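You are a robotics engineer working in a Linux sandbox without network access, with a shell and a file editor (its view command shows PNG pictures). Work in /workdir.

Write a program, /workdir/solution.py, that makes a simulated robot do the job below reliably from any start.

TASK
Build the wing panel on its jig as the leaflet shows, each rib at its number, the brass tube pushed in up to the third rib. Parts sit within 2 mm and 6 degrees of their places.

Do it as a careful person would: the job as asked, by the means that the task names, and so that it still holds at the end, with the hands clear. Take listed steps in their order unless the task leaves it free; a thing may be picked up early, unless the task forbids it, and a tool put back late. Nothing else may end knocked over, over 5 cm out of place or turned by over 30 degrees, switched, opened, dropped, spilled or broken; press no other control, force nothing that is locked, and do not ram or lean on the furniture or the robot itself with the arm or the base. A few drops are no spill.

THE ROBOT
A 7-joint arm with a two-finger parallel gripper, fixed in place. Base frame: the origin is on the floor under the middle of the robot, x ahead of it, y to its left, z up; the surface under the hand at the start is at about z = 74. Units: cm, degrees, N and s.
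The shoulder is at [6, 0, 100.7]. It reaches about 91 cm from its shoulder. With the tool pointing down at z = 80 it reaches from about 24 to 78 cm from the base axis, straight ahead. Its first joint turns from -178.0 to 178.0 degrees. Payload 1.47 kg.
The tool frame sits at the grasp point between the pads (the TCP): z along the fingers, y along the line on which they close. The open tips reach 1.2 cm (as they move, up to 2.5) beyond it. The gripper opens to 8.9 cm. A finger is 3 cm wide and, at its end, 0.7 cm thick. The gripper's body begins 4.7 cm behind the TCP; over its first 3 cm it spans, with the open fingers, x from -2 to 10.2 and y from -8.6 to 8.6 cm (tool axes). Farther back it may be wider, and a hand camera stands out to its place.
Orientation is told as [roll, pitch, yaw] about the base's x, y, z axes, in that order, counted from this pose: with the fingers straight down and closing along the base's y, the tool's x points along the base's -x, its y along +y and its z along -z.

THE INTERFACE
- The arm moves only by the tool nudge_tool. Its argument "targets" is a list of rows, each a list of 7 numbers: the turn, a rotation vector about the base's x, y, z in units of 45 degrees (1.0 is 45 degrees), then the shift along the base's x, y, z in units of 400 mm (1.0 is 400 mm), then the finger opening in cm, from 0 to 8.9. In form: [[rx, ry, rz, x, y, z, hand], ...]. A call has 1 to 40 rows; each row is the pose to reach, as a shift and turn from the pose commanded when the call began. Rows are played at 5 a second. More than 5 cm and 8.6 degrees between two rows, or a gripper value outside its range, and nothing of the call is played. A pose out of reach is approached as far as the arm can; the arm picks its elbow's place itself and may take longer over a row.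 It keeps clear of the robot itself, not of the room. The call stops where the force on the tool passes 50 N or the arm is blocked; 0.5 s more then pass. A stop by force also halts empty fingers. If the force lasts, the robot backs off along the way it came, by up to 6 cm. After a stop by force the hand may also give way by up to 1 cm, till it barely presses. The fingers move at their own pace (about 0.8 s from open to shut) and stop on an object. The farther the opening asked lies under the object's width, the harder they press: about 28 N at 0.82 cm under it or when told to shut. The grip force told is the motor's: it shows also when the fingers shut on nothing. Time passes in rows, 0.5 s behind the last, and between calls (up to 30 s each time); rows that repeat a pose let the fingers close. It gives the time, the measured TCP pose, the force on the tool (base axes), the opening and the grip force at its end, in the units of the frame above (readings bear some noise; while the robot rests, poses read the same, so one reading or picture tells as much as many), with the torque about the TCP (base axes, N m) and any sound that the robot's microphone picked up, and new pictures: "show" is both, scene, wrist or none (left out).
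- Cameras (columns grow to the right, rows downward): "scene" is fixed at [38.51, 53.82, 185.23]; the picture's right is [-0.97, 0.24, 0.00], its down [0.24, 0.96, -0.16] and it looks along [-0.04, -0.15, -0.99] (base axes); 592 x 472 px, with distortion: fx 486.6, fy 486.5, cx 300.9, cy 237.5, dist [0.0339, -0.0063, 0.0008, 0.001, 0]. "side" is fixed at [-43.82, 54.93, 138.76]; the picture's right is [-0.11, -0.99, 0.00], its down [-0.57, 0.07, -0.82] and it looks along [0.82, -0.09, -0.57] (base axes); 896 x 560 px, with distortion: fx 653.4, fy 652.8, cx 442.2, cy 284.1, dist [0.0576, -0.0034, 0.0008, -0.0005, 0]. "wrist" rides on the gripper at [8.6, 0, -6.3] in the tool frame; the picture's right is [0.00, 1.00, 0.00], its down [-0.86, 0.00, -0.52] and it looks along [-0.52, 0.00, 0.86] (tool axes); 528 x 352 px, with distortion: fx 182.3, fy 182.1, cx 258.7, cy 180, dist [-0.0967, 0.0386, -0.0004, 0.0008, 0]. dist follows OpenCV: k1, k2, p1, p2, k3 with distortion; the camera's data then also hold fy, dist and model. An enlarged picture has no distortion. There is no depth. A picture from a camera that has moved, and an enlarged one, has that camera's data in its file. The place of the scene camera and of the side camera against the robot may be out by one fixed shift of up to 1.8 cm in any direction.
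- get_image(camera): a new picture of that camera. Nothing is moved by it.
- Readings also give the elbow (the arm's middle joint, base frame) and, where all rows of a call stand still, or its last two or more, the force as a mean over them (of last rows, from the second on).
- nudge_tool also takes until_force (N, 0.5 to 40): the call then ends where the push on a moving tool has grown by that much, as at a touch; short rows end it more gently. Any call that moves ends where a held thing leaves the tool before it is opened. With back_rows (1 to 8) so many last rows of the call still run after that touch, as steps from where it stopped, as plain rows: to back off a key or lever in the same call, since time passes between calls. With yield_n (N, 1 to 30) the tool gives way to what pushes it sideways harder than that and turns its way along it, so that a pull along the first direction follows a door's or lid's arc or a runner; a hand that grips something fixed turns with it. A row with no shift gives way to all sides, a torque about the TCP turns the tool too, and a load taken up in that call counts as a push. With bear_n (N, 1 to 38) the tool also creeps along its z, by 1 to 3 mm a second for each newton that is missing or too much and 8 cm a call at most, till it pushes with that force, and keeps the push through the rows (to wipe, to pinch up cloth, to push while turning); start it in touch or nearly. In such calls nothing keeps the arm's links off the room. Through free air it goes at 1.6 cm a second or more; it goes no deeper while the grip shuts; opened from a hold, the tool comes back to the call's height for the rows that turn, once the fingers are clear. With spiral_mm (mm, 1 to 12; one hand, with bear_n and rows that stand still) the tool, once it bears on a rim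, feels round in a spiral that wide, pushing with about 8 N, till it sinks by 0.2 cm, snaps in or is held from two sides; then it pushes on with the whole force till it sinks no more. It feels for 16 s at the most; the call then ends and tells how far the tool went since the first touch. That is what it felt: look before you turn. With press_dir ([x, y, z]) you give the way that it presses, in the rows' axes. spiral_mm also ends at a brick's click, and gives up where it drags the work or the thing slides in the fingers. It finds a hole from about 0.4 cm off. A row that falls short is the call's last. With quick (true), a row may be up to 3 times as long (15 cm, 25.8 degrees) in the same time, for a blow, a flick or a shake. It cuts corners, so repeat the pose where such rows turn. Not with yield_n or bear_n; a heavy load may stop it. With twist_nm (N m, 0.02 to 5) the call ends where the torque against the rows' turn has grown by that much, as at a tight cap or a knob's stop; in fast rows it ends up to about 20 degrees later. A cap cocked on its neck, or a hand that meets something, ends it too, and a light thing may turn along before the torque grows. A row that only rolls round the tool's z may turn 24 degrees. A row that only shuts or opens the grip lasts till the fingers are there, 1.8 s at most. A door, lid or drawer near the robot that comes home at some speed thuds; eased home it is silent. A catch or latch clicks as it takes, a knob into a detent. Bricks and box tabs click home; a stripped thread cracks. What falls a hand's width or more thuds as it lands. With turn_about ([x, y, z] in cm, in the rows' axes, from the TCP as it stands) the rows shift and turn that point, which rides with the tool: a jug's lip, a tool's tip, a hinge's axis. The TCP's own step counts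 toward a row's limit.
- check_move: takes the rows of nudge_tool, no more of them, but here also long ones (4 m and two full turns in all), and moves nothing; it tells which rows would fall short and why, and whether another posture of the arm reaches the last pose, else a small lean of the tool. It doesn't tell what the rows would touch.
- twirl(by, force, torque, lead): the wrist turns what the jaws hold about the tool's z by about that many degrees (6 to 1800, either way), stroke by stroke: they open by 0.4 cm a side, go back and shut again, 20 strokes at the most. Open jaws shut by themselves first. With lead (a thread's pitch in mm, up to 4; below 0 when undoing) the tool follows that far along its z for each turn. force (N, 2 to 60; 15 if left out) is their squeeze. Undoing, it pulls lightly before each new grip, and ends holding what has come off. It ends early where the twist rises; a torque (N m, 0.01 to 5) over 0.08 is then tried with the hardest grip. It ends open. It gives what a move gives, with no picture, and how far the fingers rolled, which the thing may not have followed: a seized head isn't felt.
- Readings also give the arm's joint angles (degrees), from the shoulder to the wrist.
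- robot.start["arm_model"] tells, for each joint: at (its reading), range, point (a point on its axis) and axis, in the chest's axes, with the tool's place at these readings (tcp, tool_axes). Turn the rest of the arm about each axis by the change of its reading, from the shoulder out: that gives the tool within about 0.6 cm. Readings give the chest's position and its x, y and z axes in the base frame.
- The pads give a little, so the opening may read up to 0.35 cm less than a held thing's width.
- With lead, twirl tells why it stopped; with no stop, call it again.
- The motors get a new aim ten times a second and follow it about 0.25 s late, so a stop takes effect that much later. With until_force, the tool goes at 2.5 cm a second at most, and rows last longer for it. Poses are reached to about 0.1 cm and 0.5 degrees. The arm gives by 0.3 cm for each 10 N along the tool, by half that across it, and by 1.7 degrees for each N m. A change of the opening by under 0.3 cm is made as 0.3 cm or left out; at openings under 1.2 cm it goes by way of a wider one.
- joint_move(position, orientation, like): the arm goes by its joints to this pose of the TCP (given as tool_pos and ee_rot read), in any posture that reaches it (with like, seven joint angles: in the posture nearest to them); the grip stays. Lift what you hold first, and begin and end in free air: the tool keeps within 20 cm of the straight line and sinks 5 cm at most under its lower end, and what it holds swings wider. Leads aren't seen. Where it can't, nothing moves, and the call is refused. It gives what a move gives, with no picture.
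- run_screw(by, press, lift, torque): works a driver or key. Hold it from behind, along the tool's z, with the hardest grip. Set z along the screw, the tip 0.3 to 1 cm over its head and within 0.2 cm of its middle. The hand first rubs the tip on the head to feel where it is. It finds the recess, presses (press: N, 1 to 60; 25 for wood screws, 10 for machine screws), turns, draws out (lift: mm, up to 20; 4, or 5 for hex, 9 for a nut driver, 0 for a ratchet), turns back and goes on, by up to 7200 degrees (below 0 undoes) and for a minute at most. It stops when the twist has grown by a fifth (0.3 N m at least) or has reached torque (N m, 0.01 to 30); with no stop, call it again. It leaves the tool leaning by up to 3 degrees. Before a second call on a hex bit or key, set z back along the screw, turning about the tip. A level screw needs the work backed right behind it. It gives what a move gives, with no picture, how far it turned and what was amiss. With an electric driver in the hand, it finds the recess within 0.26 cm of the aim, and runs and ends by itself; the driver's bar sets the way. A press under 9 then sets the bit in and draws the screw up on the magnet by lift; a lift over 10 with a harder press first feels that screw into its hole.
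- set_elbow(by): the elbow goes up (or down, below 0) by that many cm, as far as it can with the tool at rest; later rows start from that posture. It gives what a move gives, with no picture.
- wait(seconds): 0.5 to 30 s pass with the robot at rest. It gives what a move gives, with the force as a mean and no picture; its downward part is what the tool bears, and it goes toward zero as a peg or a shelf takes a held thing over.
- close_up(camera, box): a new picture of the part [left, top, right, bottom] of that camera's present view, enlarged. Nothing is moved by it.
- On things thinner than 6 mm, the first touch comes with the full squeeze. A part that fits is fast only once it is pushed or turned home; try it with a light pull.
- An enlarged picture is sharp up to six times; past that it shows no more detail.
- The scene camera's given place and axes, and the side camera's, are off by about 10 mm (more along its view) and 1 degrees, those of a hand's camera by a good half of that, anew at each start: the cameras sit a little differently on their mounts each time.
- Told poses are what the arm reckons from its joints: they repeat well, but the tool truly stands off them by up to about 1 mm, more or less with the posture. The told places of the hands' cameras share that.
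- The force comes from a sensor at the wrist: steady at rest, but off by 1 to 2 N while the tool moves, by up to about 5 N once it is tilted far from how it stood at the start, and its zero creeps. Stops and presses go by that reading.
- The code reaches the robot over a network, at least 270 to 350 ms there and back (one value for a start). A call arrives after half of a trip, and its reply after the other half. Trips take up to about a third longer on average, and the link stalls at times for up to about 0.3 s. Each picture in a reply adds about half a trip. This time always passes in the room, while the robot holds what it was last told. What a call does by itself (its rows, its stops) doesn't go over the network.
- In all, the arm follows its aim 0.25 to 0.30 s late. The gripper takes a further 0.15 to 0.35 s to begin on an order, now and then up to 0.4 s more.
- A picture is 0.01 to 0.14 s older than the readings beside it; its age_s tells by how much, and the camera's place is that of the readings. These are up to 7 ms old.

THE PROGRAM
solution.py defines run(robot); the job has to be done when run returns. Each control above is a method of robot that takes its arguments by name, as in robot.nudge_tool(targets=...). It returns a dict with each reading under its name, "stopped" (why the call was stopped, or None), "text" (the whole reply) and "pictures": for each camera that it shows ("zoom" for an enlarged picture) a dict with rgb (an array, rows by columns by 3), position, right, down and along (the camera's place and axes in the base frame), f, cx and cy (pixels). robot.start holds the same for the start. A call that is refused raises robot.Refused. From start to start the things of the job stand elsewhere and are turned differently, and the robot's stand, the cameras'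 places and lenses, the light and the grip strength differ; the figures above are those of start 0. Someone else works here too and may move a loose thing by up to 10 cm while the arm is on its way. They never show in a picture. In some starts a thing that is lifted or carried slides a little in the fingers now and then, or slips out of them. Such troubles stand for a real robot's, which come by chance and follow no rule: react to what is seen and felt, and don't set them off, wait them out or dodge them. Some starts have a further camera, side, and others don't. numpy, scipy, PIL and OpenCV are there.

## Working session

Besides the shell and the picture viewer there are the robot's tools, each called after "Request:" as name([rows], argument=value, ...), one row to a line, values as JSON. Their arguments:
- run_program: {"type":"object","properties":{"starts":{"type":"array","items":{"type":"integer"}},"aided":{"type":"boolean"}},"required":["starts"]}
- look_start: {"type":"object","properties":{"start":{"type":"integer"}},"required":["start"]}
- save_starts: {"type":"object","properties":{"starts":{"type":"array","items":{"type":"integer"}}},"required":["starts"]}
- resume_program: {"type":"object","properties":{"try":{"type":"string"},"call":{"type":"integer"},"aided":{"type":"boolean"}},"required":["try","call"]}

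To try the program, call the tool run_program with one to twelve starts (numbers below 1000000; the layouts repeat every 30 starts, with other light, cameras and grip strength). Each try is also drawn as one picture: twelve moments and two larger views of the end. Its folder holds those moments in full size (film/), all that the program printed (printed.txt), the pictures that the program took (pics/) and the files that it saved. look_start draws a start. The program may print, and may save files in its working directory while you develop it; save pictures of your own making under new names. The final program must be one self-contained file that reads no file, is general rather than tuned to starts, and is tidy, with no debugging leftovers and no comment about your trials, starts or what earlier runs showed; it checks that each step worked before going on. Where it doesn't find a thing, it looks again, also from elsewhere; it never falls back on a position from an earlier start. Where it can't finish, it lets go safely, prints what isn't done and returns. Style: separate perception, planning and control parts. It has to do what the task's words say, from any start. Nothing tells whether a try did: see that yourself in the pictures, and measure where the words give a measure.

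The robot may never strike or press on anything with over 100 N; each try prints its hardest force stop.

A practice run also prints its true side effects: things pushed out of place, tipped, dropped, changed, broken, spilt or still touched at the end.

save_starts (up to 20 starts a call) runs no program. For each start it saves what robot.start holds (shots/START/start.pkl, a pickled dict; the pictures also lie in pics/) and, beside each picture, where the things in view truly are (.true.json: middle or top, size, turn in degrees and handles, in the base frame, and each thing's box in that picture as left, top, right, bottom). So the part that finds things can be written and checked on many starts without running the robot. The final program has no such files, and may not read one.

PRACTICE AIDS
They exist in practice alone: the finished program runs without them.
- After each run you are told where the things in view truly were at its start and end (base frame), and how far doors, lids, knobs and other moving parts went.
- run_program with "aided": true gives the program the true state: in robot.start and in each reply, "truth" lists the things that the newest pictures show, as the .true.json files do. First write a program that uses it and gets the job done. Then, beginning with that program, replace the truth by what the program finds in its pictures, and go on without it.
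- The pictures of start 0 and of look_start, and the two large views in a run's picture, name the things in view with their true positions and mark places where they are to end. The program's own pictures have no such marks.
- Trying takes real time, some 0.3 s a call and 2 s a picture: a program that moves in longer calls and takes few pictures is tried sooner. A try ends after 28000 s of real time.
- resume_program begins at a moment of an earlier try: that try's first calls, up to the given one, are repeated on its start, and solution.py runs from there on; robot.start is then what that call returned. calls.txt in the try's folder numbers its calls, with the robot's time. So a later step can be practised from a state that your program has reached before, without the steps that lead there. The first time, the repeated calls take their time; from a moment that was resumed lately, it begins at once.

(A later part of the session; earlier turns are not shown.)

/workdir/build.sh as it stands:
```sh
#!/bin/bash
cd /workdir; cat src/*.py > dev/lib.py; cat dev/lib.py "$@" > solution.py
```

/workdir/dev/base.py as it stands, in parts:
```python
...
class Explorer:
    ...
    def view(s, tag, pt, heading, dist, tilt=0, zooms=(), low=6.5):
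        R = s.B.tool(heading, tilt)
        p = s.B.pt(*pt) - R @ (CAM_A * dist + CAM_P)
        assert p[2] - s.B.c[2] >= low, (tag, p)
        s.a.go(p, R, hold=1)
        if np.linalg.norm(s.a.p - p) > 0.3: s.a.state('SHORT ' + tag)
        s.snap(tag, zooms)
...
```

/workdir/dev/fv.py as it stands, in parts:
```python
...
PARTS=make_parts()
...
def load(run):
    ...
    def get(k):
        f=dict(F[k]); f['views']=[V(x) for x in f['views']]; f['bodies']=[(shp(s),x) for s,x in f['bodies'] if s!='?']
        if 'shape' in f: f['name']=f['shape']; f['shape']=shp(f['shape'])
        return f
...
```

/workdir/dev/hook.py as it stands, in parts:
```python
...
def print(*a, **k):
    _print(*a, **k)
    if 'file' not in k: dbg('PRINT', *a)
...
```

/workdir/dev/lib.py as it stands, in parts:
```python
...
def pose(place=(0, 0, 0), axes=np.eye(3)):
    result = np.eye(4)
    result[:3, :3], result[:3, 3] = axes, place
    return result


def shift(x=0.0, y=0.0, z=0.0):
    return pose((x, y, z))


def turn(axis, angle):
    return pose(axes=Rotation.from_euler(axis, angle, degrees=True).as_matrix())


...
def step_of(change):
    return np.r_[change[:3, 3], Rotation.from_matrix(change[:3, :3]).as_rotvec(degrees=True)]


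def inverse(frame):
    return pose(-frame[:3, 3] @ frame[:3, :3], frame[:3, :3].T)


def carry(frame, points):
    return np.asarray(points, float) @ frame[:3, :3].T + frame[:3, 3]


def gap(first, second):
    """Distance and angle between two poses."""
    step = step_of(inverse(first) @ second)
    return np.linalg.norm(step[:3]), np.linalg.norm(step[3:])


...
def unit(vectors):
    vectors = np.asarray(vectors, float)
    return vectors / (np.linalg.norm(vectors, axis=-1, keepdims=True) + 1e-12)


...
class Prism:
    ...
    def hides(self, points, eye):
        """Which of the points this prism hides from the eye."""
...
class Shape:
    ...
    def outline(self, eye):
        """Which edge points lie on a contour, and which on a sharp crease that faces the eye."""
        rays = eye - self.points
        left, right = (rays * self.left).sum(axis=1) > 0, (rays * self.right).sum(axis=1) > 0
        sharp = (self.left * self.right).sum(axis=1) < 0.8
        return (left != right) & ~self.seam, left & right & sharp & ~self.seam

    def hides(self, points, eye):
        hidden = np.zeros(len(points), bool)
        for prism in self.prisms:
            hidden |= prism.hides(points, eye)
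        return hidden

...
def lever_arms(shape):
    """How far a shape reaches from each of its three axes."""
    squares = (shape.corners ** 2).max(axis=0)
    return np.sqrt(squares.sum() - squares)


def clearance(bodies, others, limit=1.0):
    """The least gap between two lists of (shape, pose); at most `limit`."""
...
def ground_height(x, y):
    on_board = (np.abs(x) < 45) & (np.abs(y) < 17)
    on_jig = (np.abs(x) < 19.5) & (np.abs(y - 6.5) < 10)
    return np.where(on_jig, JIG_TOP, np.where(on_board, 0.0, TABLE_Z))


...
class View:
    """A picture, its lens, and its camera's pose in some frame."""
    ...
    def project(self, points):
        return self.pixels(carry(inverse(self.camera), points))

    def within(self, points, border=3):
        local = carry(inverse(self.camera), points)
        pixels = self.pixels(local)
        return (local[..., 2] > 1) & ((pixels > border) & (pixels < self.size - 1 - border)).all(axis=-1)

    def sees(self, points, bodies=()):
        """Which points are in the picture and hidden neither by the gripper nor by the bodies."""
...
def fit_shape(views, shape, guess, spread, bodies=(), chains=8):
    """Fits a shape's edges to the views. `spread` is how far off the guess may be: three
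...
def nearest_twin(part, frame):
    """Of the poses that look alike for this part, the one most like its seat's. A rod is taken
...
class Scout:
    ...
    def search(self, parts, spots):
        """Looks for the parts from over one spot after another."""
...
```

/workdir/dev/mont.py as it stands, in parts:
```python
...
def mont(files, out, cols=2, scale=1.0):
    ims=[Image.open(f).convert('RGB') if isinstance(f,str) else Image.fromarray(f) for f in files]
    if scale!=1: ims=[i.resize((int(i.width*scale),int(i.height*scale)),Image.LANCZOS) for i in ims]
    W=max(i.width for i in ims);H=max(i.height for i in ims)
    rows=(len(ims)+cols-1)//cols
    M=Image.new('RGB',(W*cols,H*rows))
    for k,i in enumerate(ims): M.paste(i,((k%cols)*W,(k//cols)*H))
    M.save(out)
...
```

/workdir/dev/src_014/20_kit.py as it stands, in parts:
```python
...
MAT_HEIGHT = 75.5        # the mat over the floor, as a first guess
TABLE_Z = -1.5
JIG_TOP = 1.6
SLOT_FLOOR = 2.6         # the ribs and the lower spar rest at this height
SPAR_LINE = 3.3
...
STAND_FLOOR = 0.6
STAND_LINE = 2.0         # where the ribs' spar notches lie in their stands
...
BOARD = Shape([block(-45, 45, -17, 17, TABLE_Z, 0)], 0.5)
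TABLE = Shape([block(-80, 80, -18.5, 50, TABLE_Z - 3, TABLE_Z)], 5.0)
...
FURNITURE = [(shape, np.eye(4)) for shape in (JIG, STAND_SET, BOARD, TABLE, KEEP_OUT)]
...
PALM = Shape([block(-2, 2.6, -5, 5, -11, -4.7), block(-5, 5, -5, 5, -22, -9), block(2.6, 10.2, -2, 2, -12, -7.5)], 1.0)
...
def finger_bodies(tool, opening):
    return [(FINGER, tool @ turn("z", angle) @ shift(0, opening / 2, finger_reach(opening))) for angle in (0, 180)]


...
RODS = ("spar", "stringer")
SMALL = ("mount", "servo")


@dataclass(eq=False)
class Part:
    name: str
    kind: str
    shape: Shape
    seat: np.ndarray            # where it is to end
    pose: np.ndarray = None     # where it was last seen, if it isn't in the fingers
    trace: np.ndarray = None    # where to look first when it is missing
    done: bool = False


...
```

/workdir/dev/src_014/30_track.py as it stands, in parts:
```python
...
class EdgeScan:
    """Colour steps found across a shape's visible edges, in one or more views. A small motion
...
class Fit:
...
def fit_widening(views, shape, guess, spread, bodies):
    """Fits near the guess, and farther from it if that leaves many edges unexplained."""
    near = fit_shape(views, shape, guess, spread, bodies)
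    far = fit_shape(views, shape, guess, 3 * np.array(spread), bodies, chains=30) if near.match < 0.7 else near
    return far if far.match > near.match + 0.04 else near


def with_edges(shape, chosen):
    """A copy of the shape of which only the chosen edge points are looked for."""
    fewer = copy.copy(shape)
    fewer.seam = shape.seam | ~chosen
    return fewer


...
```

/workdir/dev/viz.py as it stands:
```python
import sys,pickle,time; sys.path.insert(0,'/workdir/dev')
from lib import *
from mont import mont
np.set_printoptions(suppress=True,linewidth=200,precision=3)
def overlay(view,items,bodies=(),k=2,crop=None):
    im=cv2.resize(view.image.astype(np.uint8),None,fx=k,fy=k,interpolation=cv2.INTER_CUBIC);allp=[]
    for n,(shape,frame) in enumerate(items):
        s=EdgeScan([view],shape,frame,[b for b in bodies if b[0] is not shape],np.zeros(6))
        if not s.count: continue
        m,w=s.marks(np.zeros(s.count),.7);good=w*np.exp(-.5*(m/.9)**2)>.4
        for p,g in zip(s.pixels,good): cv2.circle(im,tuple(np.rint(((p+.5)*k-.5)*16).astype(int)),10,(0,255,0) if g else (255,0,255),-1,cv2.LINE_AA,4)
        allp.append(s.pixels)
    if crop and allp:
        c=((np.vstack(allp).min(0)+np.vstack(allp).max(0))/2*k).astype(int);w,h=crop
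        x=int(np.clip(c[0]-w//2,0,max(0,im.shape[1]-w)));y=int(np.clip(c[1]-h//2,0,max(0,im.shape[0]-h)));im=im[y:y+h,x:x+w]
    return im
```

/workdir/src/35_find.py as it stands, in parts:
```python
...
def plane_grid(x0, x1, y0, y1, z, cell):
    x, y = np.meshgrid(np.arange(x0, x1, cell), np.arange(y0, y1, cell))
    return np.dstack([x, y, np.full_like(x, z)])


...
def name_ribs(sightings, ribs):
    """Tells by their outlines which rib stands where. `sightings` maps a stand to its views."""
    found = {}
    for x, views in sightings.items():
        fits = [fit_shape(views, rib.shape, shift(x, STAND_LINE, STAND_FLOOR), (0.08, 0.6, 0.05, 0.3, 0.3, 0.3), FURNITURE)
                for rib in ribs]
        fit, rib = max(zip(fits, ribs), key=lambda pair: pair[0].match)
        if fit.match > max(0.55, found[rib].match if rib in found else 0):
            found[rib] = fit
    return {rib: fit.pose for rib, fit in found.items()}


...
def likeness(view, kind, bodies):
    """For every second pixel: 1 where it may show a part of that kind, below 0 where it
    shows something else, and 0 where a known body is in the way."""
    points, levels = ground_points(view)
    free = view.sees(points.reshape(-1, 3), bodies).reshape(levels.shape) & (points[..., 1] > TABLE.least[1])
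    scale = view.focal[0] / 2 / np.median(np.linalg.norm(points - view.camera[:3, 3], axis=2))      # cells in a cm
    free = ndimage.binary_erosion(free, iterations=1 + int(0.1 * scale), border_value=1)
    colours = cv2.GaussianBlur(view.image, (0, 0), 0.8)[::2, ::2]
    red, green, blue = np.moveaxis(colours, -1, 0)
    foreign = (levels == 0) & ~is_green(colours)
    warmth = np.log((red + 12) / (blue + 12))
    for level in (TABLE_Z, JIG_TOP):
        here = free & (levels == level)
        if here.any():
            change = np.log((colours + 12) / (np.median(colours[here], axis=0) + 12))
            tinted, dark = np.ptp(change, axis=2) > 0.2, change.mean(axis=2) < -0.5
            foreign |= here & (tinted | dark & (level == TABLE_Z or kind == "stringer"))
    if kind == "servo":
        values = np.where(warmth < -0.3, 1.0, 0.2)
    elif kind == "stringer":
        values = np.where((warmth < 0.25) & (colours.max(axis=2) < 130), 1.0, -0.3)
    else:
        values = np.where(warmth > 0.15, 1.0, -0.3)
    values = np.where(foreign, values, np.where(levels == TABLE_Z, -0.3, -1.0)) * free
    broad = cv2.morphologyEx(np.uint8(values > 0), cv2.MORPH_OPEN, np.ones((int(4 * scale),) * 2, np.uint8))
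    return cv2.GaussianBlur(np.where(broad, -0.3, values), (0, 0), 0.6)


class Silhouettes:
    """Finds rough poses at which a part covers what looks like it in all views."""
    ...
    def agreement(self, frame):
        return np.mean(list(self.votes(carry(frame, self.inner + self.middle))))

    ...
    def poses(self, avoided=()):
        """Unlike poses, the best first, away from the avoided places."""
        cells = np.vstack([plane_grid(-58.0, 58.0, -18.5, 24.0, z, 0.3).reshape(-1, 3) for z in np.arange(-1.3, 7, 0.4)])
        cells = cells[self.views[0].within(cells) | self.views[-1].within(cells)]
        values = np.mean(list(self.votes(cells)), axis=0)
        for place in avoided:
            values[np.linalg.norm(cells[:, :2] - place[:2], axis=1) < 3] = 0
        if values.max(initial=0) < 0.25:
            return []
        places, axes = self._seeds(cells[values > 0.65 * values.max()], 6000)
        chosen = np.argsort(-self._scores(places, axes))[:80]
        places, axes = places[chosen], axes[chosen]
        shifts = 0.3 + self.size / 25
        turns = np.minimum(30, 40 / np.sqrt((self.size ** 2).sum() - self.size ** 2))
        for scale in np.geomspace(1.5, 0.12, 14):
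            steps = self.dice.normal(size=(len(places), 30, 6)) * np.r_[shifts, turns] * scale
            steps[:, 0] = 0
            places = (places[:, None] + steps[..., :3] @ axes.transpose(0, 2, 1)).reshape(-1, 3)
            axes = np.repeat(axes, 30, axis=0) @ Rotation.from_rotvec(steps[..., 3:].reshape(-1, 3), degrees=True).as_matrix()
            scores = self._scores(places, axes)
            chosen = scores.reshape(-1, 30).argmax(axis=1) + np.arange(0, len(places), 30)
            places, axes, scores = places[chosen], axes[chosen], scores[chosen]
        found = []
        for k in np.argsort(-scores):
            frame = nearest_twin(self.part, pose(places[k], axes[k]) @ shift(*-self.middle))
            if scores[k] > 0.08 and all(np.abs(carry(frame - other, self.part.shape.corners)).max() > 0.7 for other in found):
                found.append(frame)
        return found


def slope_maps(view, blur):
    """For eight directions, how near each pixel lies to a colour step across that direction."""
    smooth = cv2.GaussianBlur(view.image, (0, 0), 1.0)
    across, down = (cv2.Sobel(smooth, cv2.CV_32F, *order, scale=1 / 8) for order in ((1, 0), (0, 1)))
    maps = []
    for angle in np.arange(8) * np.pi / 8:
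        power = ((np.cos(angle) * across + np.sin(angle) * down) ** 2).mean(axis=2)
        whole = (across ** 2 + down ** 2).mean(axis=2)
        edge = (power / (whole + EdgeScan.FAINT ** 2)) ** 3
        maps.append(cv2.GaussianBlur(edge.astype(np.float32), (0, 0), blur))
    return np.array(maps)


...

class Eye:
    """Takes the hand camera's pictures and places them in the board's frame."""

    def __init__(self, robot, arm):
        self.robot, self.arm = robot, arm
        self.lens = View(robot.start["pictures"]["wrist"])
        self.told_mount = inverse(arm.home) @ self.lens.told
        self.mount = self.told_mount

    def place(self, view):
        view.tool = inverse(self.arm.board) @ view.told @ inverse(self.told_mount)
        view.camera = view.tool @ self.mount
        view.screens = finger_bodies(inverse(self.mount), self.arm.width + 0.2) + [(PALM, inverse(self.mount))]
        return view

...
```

View /workdir/v/m.png

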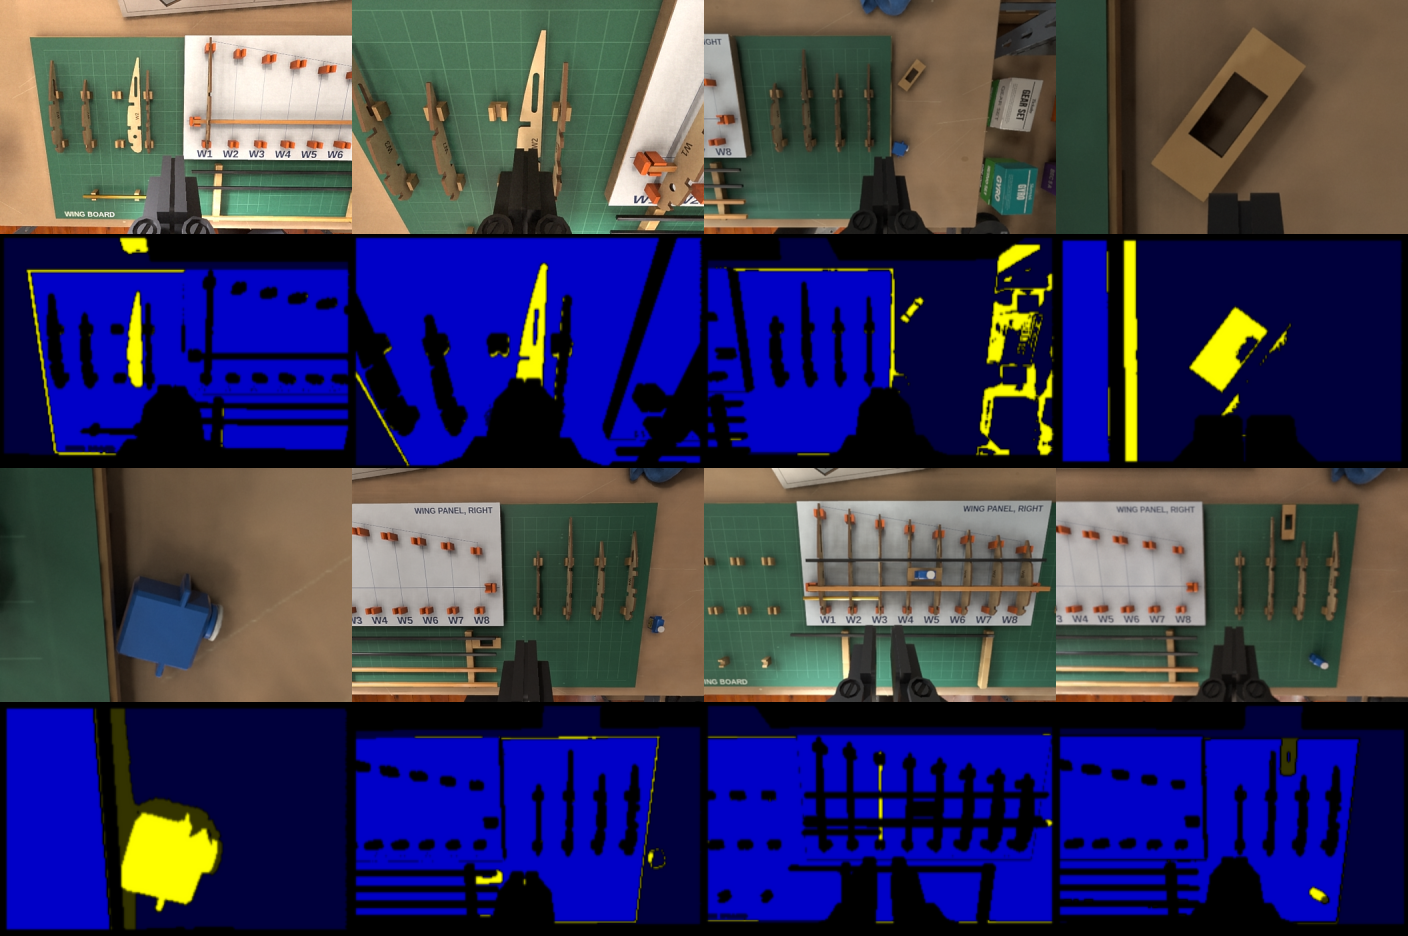

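```bash
cd /workdir && python3 - <<'E'
p='src/35_find.py'; s=open(p).read()
s=s.replace('''    free = view.sees(points.reshape(-1, 3), bodies).reshape(levels.shape) & (points[..., 1] > TABLE.least[1])
''','''    free = view.sees(points.reshape(-1, 3), bodies).reshape(levels.shape)
    off_board = (np.abs(points[..., :2]) - BOARD.most[:2]).max(axis=2)
    free &= (np.abs(off_board - 0.4) > 0.8) & (points[..., 0] < BENCH_END) & (points[..., 1] > TABLE.least[1])
''')
s=s.replace('''    values = np.where(foreign, values, np.where(levels == TABLE_Z, -0.3, -1.0)) * free
''','''    values = np.where(foreign, values, np.where((levels == TABLE_Z) & (kind in WOODEN), -0.05, -1.0)) * free
''')
s=s.replace("plane_grid(-58.0, 58.0, -18.5, 24.0, z, 0.3)","plane_grid(-BENCH_END, BENCH_END, -18.5, 24.0, z, 0.3)")
open(p,'w').write(s)
p='src/20_kit.py'; s=open(p).read()
s=s.replace('TABLE_Z = -1.5\n','TABLE_Z = -1.5\nBENCH_END = 57.0\n')
s=s.replace('SMALL = ("mount", "servo")\n','SMALL = ("mount", "servo")\nWOODEN = ("rib", "spar", "mount")\n')
open(p,'w').write(s)
E
./build.sh; cat > dev/u2.py <<'E'
import sys; sys.path.insert(0,'/workdir/dev')
from fv import *
np.set_printoptions(precision=1)
for a in sys.argv[1:]:
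    run,k=a.split(':'); f=load('014_start'+run)(int(k)); part=next(p for p in PARTS if p.name==f['name'])
    t=time.time(); S=Silhouettes(f['views'],part,f['bodies']); t1=time.time(); P=S.poses()
    print(a,part.name,'old',step_of(f['pose']),'agree %.2f'%S.agreement(f['pose']),'t %.1f %.1f'%(t1-t,time.time()-t1),len(P))
    for p in P[:3]:
        fit=fit_shape(f['views'],part.shape,p,np.r_[0.3,0.3,0.3,np.minimum(10,20/lever_arms(part.shape))],f['bodies'],chains=12)
        print('    ',step_of(p),'a %.2f'%S.agreement(p),'->',step_of(fit.pose),'m %.2f'%fit.match,fit.count,'a %.2f'%S.agreement(fit.pose))
E
python3 dev/u2.py 8:29 2:9 2:10 1:6 2:204 9:7 9:93 2:225 3:7
python3 - <<'E'
import sys; sys.path.insert(0,'/workdir/dev')
from viz import *
st=pickle.load(open('/workdir/shots/0/start.pkl','rb'))
v=View(st['pictures']['wrist']); 
home=pose(st['tool_pos'],np.diag([-1.,1,-1])); mount=inverse(home)@v.told; v.camera=np.eye(4)
v.screens=finger_bodies(inverse(mount),9.1)+[(PALM,inverse(mount))]
g=plane_grid(-60.,60,-45.,45,40.,.4).reshape(-1,3); g=g[v.within(g)]; hid=~v.sees(g)
im=v.image.astype(np.uint8).copy()
for p in v.project(g[hid]).astype(int)[::2]: im[p[1],p[0]]=(255,0,255)
mont([im],'/workdir/v/m.png',1)
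E
```

```text
8:29 rib W2 old [-27.4   7.3   0.4   0.5  -0.3  81.5] agree -0.32 t 0.8 0.8 37
     [ -26.9    1.8    0.6   -1.7 -103.3    1.6] a 0.78 -> [-27.    1.8   0.4  -1.6 -90.3   0.3] m 0.69 537 a 0.75
     [ -26.9    0.8    0.5   -1.1 -101.     1. ] a 0.74 -> [-27.    1.3   0.3  -0.4 -92.9   0.2] m 0.60 519 a 0.70
     [-26.7   2.1   0.1   4.3 -88.2  -0.5] a 0.78 -> [-26.9   1.8   0.3   0.2 -91.3  -0.1] m 0.73 534 a 0.77
2:9 servo mount old [48.4 10.5 -0.9  0.   0.1 52.9] agree -0.01 t 0.8 0.7 55
     [  49.3   11.     0.4 -115.4  -77.6  -24.8] a 0.16 -> [  49.4   11.     0.4 -132.4  -70.7  -25.9] m 0.14 872 a 0.14
     [48.1  9.4  0.7 79.7 94.3  4.6] a 0.50 -> [48.1  9.3  0.7 74.5 90.9 16.3] m 0.08 607 a 0.42
     [  49.2   10.8    0.4 -129.9  -69.8  -41. ] a 0.16 -> [  49.1   10.8    0.4 -138.4  -68.4  -47.6] m 0.18 818 a 0.18
2:10 servo old [46.7 -2.6 -0.8 75.3 55.8 57.2] agree 0.65 t 0.8 0.8 38
     [ 46.8  -2.7  -1.   93.2  -8.  -26.9] a 0.84 -> [ 46.3  -2.6  -0.7  91.1 -13.7 -12.3] m 0.28 868 a 0.63
     [ 46.8  -2.6  -0.9  82.2 -24.3 -39.2] a 0.78 -> [ 46.5  -2.7  -0.7  92.1 -10.1 -24.8] m 0.25 953 a 0.67
     [ 47.   -2.7  -0.7  -8.1 -94.2 111.1] a 0.82 -> [  46.4   -2.6   -0.6  -16.5 -108.6  124.7] m 0.26 903 a 0.52
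1:6 servo mount old [ 16.2  -7.    0.6   0.3   0.3 179.9] agree 0.75 t 0.8 0.9 16
     [ 16.5  -7.    0.6 -13.3  -4.5   1.5] a 0.42 -> [16.2 -6.9  0.7 -0.6  0.  -0.2] m 0.58 481 a 0.54
     [ 16.4  -6.9   0.9 171.4  -0.8   9.1] a 0.79 -> [ 16.3  -6.9   1.3 176.1  -0.3  -0. ] m 0.36 671 a 0.65
     [  16.3   -7.     1.  -162.4    0.3   -4.6] a 0.78 -> [  16.3   -7.     1.2 -173.8   -0.3   -0.1] m 0.25 666 a 0.65
2:204 rib W3 old [-6.8  7.4  1.6  2.1  1.1 89.2] agree -0.24 t 0.9 0.8 28
     [-7.   2.1  2.5 -0.2 17.  -2.2] a 0.39 -> [-6.7  2.   2.6  1.1  4.2 -0.2] m 0.47 559 a 0.43
     [-6.9  1.6  1.7  7.6 27.1  0.8] a 0.34 -> [-6.7  1.6  1.7  6.  17.9  0.7] m 0.39 543 a 0.30
     [-6.9  2.   2.   2.7 21.4  0. ] a 0.34 -> [-6.8  2.5  2.1  1.7 13.2 -0.8] m 0.45 526 a 0.30
9:7 servo mount old [ 14.6 -16.2   1.1  80.7   0.8  -1.1] agree -0.14 t 0.7 0.9 0
9:93 servo mount old [13.9  3.3  2.8 65.5 -0.5  0.8] agree -0.13 t 0.8 0.7 0
2:225 rib W3 old [-11.2   1.8   1.8   0.2  -0.1  90.4] agree -0.00 t 0.9 0.9 0
3:7 servo old [ 40.1 -10.3   1.4   0.2   0.3 -25.4] agree 0.82 t 0.9 0.7 31
     [ 39.9 -10.4   1.1  49.6  75.9  11.4] a 0.83 -> [ 39.9 -10.5   1.1  47.9  63.9  19. ] m 0.18 987 a 0.71
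     [  40.4  -10.3    1.1 -107.7   58.4 -110.1] a 0.80 -> [  40.3  -10.3    0.6 -111.8   54.4 -100.8] m 0.15 929 a 0.58
     [  39.9  -10.     1.2   -3.    26.9 -164.3] a 0.85 -> [  40.1   -9.9    1.1    2.6    3.9 -179.8] m 0.22 758 a 0.81
```

View /workdir/v/m.png

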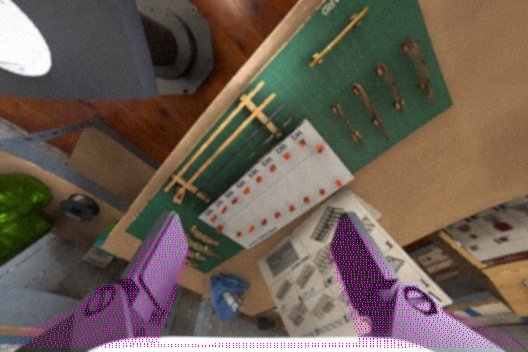

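```bash
cd /workdir && python3 - <<'E'
p='src/30_track.py'; s=open(p).read()
a=s.index('def with_edges'); 
s=s[:a]+'''def fit_ends(views, shape, frame, bodies):
    """Slides a rod along itself until its end faces lie where the views show them."""
    ends = copy.copy(shape)
    ends.seam = shape.seam | (np.abs(shape.points[:, 0]) < shape.most[0] - 0.01)
    fit = fit_shape(views, ends, frame, (0.5, 0.02, 0.02, 0, 0, 0), bodies, chains=30)
    return Fit(frame @ shift(x=(inverse(frame) @ fit.pose)[0, 3]), fit.match, fit.count)


def fit_part(views, part, guess, spread, bodies):
    """Fits a part near the guess. A rod counts as found only if its ends are."""
    fit = fit_widening(views, part.shape, guess, spread, bodies)
    if part.kind in LONG:
        ends = fit_ends(views, part.shape, fit.pose, bodies)
        fit = Fit(ends.pose, min(fit.match, ends.match + 0.15), fit.count)
    return fit


def crossing(views, points, shares):
    """The point that agrees best with one line of sight from each view."""
    rays = [unit(point - view.camera[:3, 3]) for point, view in zip(points, views)]
    weights = [share * (np.eye(3) - 0.95 * np.outer(ray, ray)) for share, ray in zip(shares, rays)]
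    return np.linalg.solve(sum(weights), sum(weight @ point for weight, point in zip(weights, points)))


def fit_apart(views, shape, guess, spread, bodies=()):
    """Fits a small shape to each view by itself, as the views' places disagree a little."""
    fits = [fit_shape([view], shape, guess, spread, bodies) for view in views]
    shares = np.array([fit.match * fit.count for fit in fits]) + 1e-6
    axes = Rotation.from_matrix([fit.pose[:3, :3] for fit in fits]).mean(shares).as_matrix()
    count = sum(fit.count for fit in fits)
    return Fit(pose(crossing(views, [fit.pose[:3, 3] for fit in fits], shares), axes), shares.sum() / max(count, 1), count)


'''
open(p,'w').write(s)

p='src/20_kit.py'; s=open(p).read()
s=s.replace('SMALL = ("mount", "servo")\n','LONG = (*RODS, "tube")\nSMALL = ("mount", "servo")\n')
s=s.replace('trace: np.ndarray = None    # where to look first when it is missing','trace: np.ndarray = None    # the pose at which to look first when it is missing')
open(p,'w').write(s)

p='src/35_find.py'; s=open(p).read()
a=s.index('def slope_maps'); b=s.index('class Eye')
s=s[:a]+'''def slope_maps(view, border):
    """For eight directions, how near every second pixel lies to a colour step across that direction."""
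    smooth = cv2.GaussianBlur(view.image, (0, 0), 1.0)
    across, down = (cv2.Sobel(smooth, cv2.CV_32F, *order, scale=1 / 8) for order in ((1, 0), (0, 1)))
    whole = (across ** 2 + down ** 2).mean(axis=2)
    maps = []
    for angle in np.arange(8) * np.pi / 8:
        power = ((np.cos(angle) * across + np.sin(angle) * down) ** 2).mean(axis=2)
        edge = (power / (whole + EdgeScan.FAINT ** 2)) ** 3
        maps.append(np.pad(cv2.GaussianBlur(edge.astype(np.float32), (0, 0), 2.5)[::2, ::2], border))
    return np.array(maps)


def slide_outline(view, maps, shape, guess, reach):
    """Slides a small shape's edges over the picture, by up to `reach` cells of its slope maps.
    Returns the best score, and where the shape's origin then is."""
    eye = carry(inverse(guess), view.camera[:3, 3])
    chosen = np.flatnonzero(np.any(shape.outline(eye), axis=0))
    chosen = chosen[::1 + len(chosen) // 160]
    points = shape.points[chosen]
    chosen = chosen[~shape.hides(points + 0.03 * unit(eye - points), eye)]
    pixels = view.project(carry(guess, shape.points[chosen]))
    along = view.project(carry(guess, shape.points[chosen] + shape.strides[chosen])) - pixels
    sector = np.rint(np.arctan2(-along[:, 0], along[:, 1]) * 8 / np.pi).astype(int) % 8
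    u, v = np.rint(np.clip(pixels, 0, view.size - 2) / 2).astype(int).T + reach
    down, across = np.mgrid[-reach:reach:2, -reach:reach:2].reshape(2, -1)
    cells = np.ravel_multi_index((sector, v, u), maps.shape) + (down * maps.shape[2] + across)[:, None]
    scores = maps.ravel()[cells].mean(axis=1)
    best = scores.argmax()
    depth = carry(inverse(view.camera), guess[:3, 3])[2]
    return scores[best], guess[:3, 3] + view.camera[:3, :2] @ (across[best], down[best]) * 2 * depth / view.focal[0]


def best_turning(views, shape, place, turnings, bodies, reach=36):
    """The best fit of a small shape that lies near the place, turned about as one of the turnings."""
    maps = [slope_maps(view, reach) for view in views]
    ranked = []
    for axes in turnings:
        scores, points = zip(*(slide_outline(view, slopes, shape, shift(*place) @ axes, reach)
                               for view, slopes in zip(views, maps)))
        ranked.append((sum(scores), shift(*crossing(views, points, np.square(scores) + 1e-6)) @ axes))
    ranked.sort(key=lambda pair: -pair[0])
    spread = np.array((0.2, 0.2, 0.2, 7, 7, 7))
    fits = [fit_apart(views, shape, guess, spread, bodies) for _, guess in ranked[:10]]
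    best = max(fits, key=lambda fit: (fit.match - 0.3) * np.sqrt(fit.count))
    return fit_apart(views, shape, best.pose, spread / 2, bodies)


def turnings(part, leaning):
    """The ways in which a small part can lie: on one of its sides, or else leaning."""
    leans = [turn("x", angle) for angle in (-36, -18, 18, 36)] + [turn("y", angle) for angle in (-72, -54, -36, -18, 18, 36, 54, 72)]
    yaws = np.arange(0, 360 if part.kind == "servo" else 180, 10)
    return [turn("z", yaw) @ lean @ turn("x", roll)
            for yaw in yaws for lean in (leans if leaning else [np.eye(4)]) for roll in (0, 90, -90, 180)]


def resting_play(part):
    """How far a part may be from where it is kept or was laid down."""
    plays = {"rib": (0.08, 0.6, 0.05, 0.3, 0.3, 0.3), "tube": (0.6, 0.1, 0.04, 0, 0.2, 0.5)}
    return plays.get(part.kind, (0.4, 0.15, 0.04, 0, 0.1, 0.7) if part.kind in RODS else (0.3, 0.3, 0.1, 1, 1, 5))


def locate(views, part, guess, bodies):
    """A part's pose in close views of where it is thought to be, or None."""
    silhouettes = Silhouettes(views, part, bodies)

    def worth(fit):
        return fit.match + 0.4 * silhouettes.agreement(fit.pose)

    def fits():
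        yield fit_part(views, part, guess, resting_play(part), bodies)
        rough = silhouettes.poses()
        if part.kind in SMALL:
            for leaning in (False, True):
                yield best_turning(views, part.shape, [*rough, guess][0][:3, 3], turnings(part, leaning), bodies)
        elif rough:
            spread = np.r_[0.3, 0.3, 0.3, np.minimum(10, 20 / lever_arms(part.shape))]
            spread[3] *= part.kind == "rib"
            tries = [fit_shape(views, part.shape, frame, spread, bodies, chains=12) for frame in rough[:14]]
            yield fit_part(views, part, max(tries, key=worth).pose, spread / 2, bodies)

    best = Fit(guess)
    for fit in fits():
        best = max(best, fit, key=worth)
        if best.match > 0.55 and worth(best) > 0.8:
            break
    return grounded(part, nearest_twin(part, best.pose)) if best.match > 0.4 and worth(best) > 0.6 else None


def grounded(part, frame):
    """The pose raised out of the furniture, if it dips into it a little."""
    frames = [shift(z=height) @ frame for height in np.arange(0, 0.4, 0.05)]
    return next((frame for frame in frames if clearance([(part.shape, frame)], FURNITURE, 0.1) > -0.06), frames[0])


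'''+s[b:]
s=s.replace("shift(x, STAND_LINE, STAND_FLOOR), (0.08, 0.6, 0.05, 0.3, 0.3, 0.3), FURNITURE)","shift(x, STAND_LINE, STAND_FLOOR), resting_play(rib), FURNITURE)")
open(p,'w').write(s)
E
./build.sh; cat > dev/u3.py <<'E'
import sys; sys.path.insert(0,'/workdir/dev')
from fv import *
np.set_printoptions(precision=2)
for a in sys.argv[1:]:
    run,k=a.split(':'); f=load('014_start'+run)(int(k)); part=next(p for p in PARTS if p.name==f['name'])
    t=time.time(); g=shift(*f['pose'][:3,3]+(.8,-.7,.4)); p=locate(f['views'],part,g,f['bodies'])
    print(a,part.name,'old',step_of(f['pose']).round(1),'new',None if p is None else step_of(p).round(1),'t %.1f'%(time.time()-t))
E
python3 dev/u3.py 8:29 2:9 2:10 1:6 1:8 2:204 9:7 9:93 2:225 3:7 3:6 8:6
cat > dev/u4.py <<'E'
import sys; sys.path.insert(0,'/workdir/dev')
from fv import *
import re
for run in sys.argv[1:]:
    L=open(f'/workdir/runs/014_start{run}/debug.txt').read().split('\n'); get=load('014_start'+run); last={}; out=[]
    for l in L:
        m=re.search(r'fit#(\d+) fit_widening (.*?) d ',l)
        if m: last[m.group(2).split()[-1]]=last.get(m.group(2).split()[-1],[])+[int(m.group(1))]
        m=re.search(r'TRUTH (sighted|inspected \w+) (.*?(spar|stringer|tube)) \[(.*?)\]',l)
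        if m and last.get(m.group(3)):
            ks=last[m.group(3)]; d=np.array(m.group(4).split(),float); part=next(p for p in PARTS if p.name==m.group(2))
            fs=[get(k) for k in ks[-6:]]; tgt=part.seat if 'insp' in m.group(1) else None
            fs=[f for f in fs if tgt is None or gap(f['guess'],tgt)[0]<.01]
            if not fs: continue
            f=fs[-1]; e=fit_ends(f['views'],part.shape,f['pose'],f['bodies']); dx=(inverse(f['pose'])@e.pose)[0,3]
            w=fit_ends(f['views'],part.shape,f['pose']@shift(x=3),f['bodies'])
            out.append(f"{m.group(1)[0]}:{m.group(2)[:7]} {d[0]:+.2f}>{d[0]-dx:+.2f} m{e.match:.2f}/{w.match:.2f} n{e.count}")
    print(run,' | '.join(out))
E
python3 dev/u4.py 2 3 9
```

```text
8:29 rib W2 old [-27.4   7.3   0.4   0.5  -0.3  81.5] new [-26.9   1.8   0.3  -0.1 -91.5  -0. ] t 5.2
2:9 servo mount old [48.4 10.5 -0.9  0.   0.1 52.9] new None t 9.2
2:10 servo old [46.7 -2.6 -0.8 75.3 55.8 57.2] new [46.7 -2.6 -0.8 75.5 55.8 57.2] t 15.5
1:6 servo mount old [ 16.2  -7.    0.6   0.3   0.3 179.9] new [16.2 -7.   0.6 -0.1  0.2 -0.1] t 4.7
1:8 servo old [ 47.3  -3.7  -0.    0.3  -0.1 -95. ] new [ 47.3  -3.7  -0.    0.3  -0.1 -95. ] t 6.1
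2:204 rib W3 old [-6.8  7.4  1.6  2.1  1.1 89.2] new [-6.7  3.3  2.7 -0.6  4.1  0. ] t 5.2
9:7 servo mount old [ 14.6 -16.2   1.1  80.7   0.8  -1.1] new None t 7.2
9:93 servo mount old [13.9  3.3  2.8 65.5 -0.5  0.8] new None t 7.0
2:225 rib W3 old [-11.2   1.8   1.8   0.2  -0.1  90.4] new None t 2.0
3:7 servo old [ 40.1 -10.3   1.4   0.2   0.3 -25.4] new [ 40.1 -10.3   1.4   0.2   0.3 -25.4] t 6.1
3:6 servo mount old [33.3 13.7  0.6 -0.1 -0.7 91. ] new [ 33.3  13.7   0.6   0.7  -0.1 -89. ] t 4.7
8:6 servo mount old [ 32.6 -11.1   0.7   0.7   0.2 162.9] new [ 32.6 -11.1   0.7  -0.2   0.5 -17.1] t 4.5
2 s:lower s -0.10>-0.12 m0.99/0.00 n3 | i:lower s +0.02>-0.16 m0.69/0.19 n9 | s:rear st -0.08>-0.04 m0.85/0.00 n6 | i:rear st -0.05>-0.12 m0.46/0.35 n22 | s:front s -0.14>-0.09 m0.89/0.00 n6 | i:front s -0.14>-0.09 m0.51/0.15 n22 | s:upper s -0.01>-0.02 m0.98/0.00 n4 | i:upper s -0.11>-0.13 m0.50/0.18 n28 | s:joiner  -0.20>-0.20 m0.73/0.26 n27 | i:joiner  -0.16>-0.17 m0.87/0.00 n16 | i:lower s -0.01>+0.10 m0.43/0.31 n18 | i:rear st -0.04>-0.04 m0.55/0.29 n46 | i:front s -0.09>-0.13 m0.62/0.45 n29 | i:upper s +0.53>-0.06 m0.59/0.27 n38 | i:joiner  -0.08>-0.08 m0.56/0.18 n20 | s:front s -0.01>+0.05 m0.73/0.00 n6 | s:rear st +0.05>+0.07 m0.65/0.00 n6
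3 s:lower s -0.09>-0.12 m0.98/0.00 n3 | i:lower s -0.16>-0.19 m0.73/0.15 n20 | s:rear st -0.04>+0.01 m0.77/0.00 n3 | i:rear st -0.14>-0.17 m0.43/0.46 n22 | s:front s -0.12>-0.06 m0.90/0.00 n3 | i:front s -0.03>-0.01 m0.47/0.40 n22 | s:upper s -0.08>-0.10 m0.98/0.00 n4 | i:upper s -0.13>-0.13 m0.48/0.21 n29 | s:joiner  -0.19>-0.22 m0.56/0.28 n27 | i:joiner  -0.17>-0.18 m0.79/0.00 n17 | i:lower s -0.02>-0.05 m0.36/0.31 n12 | i:rear st -0.07>-0.07 m0.47/0.33 n45 | i:front s -0.12>-0.15 m0.54/0.30 n29 | i:upper s +0.48>-0.06 m0.52/0.25 n37 | i:joiner  -0.09>-0.10 m0.47/0.29 n21 | s:rear st -0.01>+0.03 m0.78/0.00 n3
9 s:lower s -0.15>-0.16 m0.99/0.00 n7 | i:lower s -0.18>-0.15 m0.54/0.59 n3 | s:rear st -0.08>-0.04 m0.95/0.00 n6 | i:rear st -0.04>-0.11 m0.44/0.48 n22 | s:front s -0.17>-0.13 m0.95/0.00 n6 | i:front s -0.10>-0.09 m0.65/0.22 n23 | s:upper s -0.10>-0.11 m0.96/0.00 n8 | i:upper s -0.10>-0.08 m0.56/0.32 n30 | s:joiner  -0.04>-0.04 m0.44/0.32 n28 | i:joiner  -0.19>-0.20 m0.95/0.00 n14 | i:lower s -0.04>+0.02 m0.57/0.31 n31 | i:rear st -0.08>-0.08 m0.67/0.30 n50 | i:front s -0.06>-0.05 m0.61/0.38 n33 | i:upper s -0.07>-0.06 m0.55/0.26 n41 | i:joiner  -0.02>+0.01 m0.50/0.43 n19 | i:lower s -0.19>+0.01 m0.61/0.36 n21 | i:rear st -0.06>-0.06 m0.63/0.23 n50 | i:front s -0.12>-0.12 m0.66/0.34 n39 | i:upper s -0.04>-0.02 m0.57/0.29 n41 | i:joiner  -0.01>-0.00 m0.46/0.36 n22 | s:rear st -0.04>-0.01 m0.59/0.00 n6 | i:rear st -0.10>-0.11 m0.46/0.49 n22 | i:lower s -0.08>-0.08 m0.00/0.38 n0 | i:rear st -0.05>-0.05 m0.74/0.28 n39 | i:front s -0.11>-0.10 m0.77/0.66 n29 | i:upper s -0.02>+0.01 m0.74/0.33 n28 | i:joiner  +0.09>+0.10 m0.83/0.34 n12
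```

```bash
cd /workdir && python3 - <<'E'
p='src/35_find.py'; s=open(p).read()
s=s.replace("bodies, reach=36):","bodies, reach=50):")
open(p,'w').write(s)
p='src/30_track.py'; s=open(p).read()
s=s.replace("fit = Fit(ends.pose, min(fit.match, ends.match + 0.15), fit.count)","fit = Fit(ends.pose, min(fit.match, ends.match + 0.15), fit.count) if ends.count else fit")
open(p,'w').write(s)
E
./build.sh; python3 dev/u3.py 2:9; python3 - <<'E'
import sys; sys.path.insert(0,'/workdir/dev')
from fv import *
np.set_printoptions(precision=2)
f=load('014_start2')(9); part=PARTS[9]
S=Silhouettes(f['views'],part,f['bodies']); R=S.poses(); print([r[:3,3].round(1) for r in R[:8]])
for pl in (R[0][:3,3],f['pose'][:3,3]):
    b=best_turning(f['views'],part.shape,pl,turnings(part,False),f['bodies']); print(step_of(b.pose),b.match,b.count,S.agreement(b.pose))
E
```

```text
2:9 servo mount old [48.4 10.5 -0.9  0.   0.1 52.9] new None t 9.4
[array([49.3, 11. ,  0.4]), array([48.1,  9.4,  0.7]), array([49.2, 10.8,  0.4]), array([48.9, 11.8,  0.4]), array([49.2, 11. ,  1. ]), array([47.8,  9.6,  0.8]), array([48.1,  9.4,  1.4]), array([48.6,  9.5,  0.3])]
[  48.44   10.52   -0.1  -159.85  -79.63    1.18] 0.565521634119451 740 -0.034721386895170285
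[48.43 10.53 -0.94 -0.07 -0.01 52.93] 0.8975155781883096 545 -0.009517242812076238
```

```bash
cd /workdir && python3 - <<'E'
p='src/35_find.py'; s=open(p).read()
s=s.replace('''        scores, points = zip(*(slide_outline(view, slopes, shape, shift(*place) @ axes, reach)
                               for view, slopes in zip(views, maps)))
''','''        resting = ground_height(*place[:2]) - carry(axes, shape.points)[:, 2].min()
        guess = shift(*place[:2], resting if place[2] < resting + 1.6 else place[2]) @ axes
        scores, points = zip(*(slide_outline(view, slopes, shape, guess, reach) for view, slopes in zip(views, maps)))
''')
open(p,'w').write(s)
E
./build.sh; python3 dev/u3.py 2:9 2:10 1:6 1:8 3:7 3:6 8:6; grep -h "best" runs/014_start9/debug.txt | awk '$NF>0 && $(NF-3)>0.58' | cut -c1-120;  grep -h "best" runs/014_start6/debug.txt runs/013_start0/debug.txt | cut -c1-120 | head -8
```

```text
2:9 servo mount old [48.4 10.5 -0.9  0.   0.1 52.9] new [48.4 10.5 -0.9 -0.1  0.  52.9] t 4.2
2:10 servo old [46.7 -2.6 -0.8 75.3 55.8 57.2] new [46.7 -2.6 -0.8 75.1 55.9 57. ] t 15.3
1:6 servo mount old [ 16.2  -7.    0.6   0.3   0.3 179.9] new [16.2 -7.   0.6 -0.1  0.2 -0.1] t 4.4
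1:8 servo old [ 47.3  -3.7  -0.    0.3  -0.1 -95. ] new [ 47.3  -3.7  -0.    0.3  -0.1 -95. ] t 6.3
3:7 servo old [ 40.1 -10.3   1.4   0.2   0.3 -25.4] new [ 40.1 -10.3   1.4   0.2   0.3 -25.4] t 6.1
3:6 servo mount old [33.3 13.7  0.6 -0.1 -0.7 91. ] new [ 33.3  13.7   0.6   0.7  -0.1 -89. ] t 4.9
8:6 servo mount old [ 32.6 -11.1   0.7   0.7   0.2 162.9] new [ 32.6 -11.1   0.7  -0.2   0.5 -17.1] t 4.9
[400]   fit#119 best servo mount [ 52.54   5.5   -0.86   0.79  -0.   165.41] m 0.82 675 t 3.6
[462]   fit#140 best servo [ 43.98  -9.01   1.47   0.39  -0.1  122.77] m 0.65 950 t 5.3
[39]   fit#6 best servo [23.16 14.7   1.43  0.25  0.19 29.06] m 0.63 895 t 4.6
[39]   fit#6 best servo mount [ 17.36 -11.69   0.58  -0.13   0.05  18.  ] m 0.86 483 t 2.4
[45]   fit#8 best servo [ 49.49  -2.86  -0.85 -75.85  61.09 -60.59] m 0.58 1017 t 4.1
[761]   fit#145 best joiner tube [-13.65   0.47   1.46  -0.89  -0.43 179.41] m 0.67 109 t 1.0
[767]   fit#147 best joiner tube [-12.39   1.76   2.4   -1.    -0.05 178.86] m 0.78 145 t 1.0
[773]   fit#149 best joiner tube [-11.35   0.41   1.54  -0.86  -0.39 179.83] m 0.65 110 t 1.0
```

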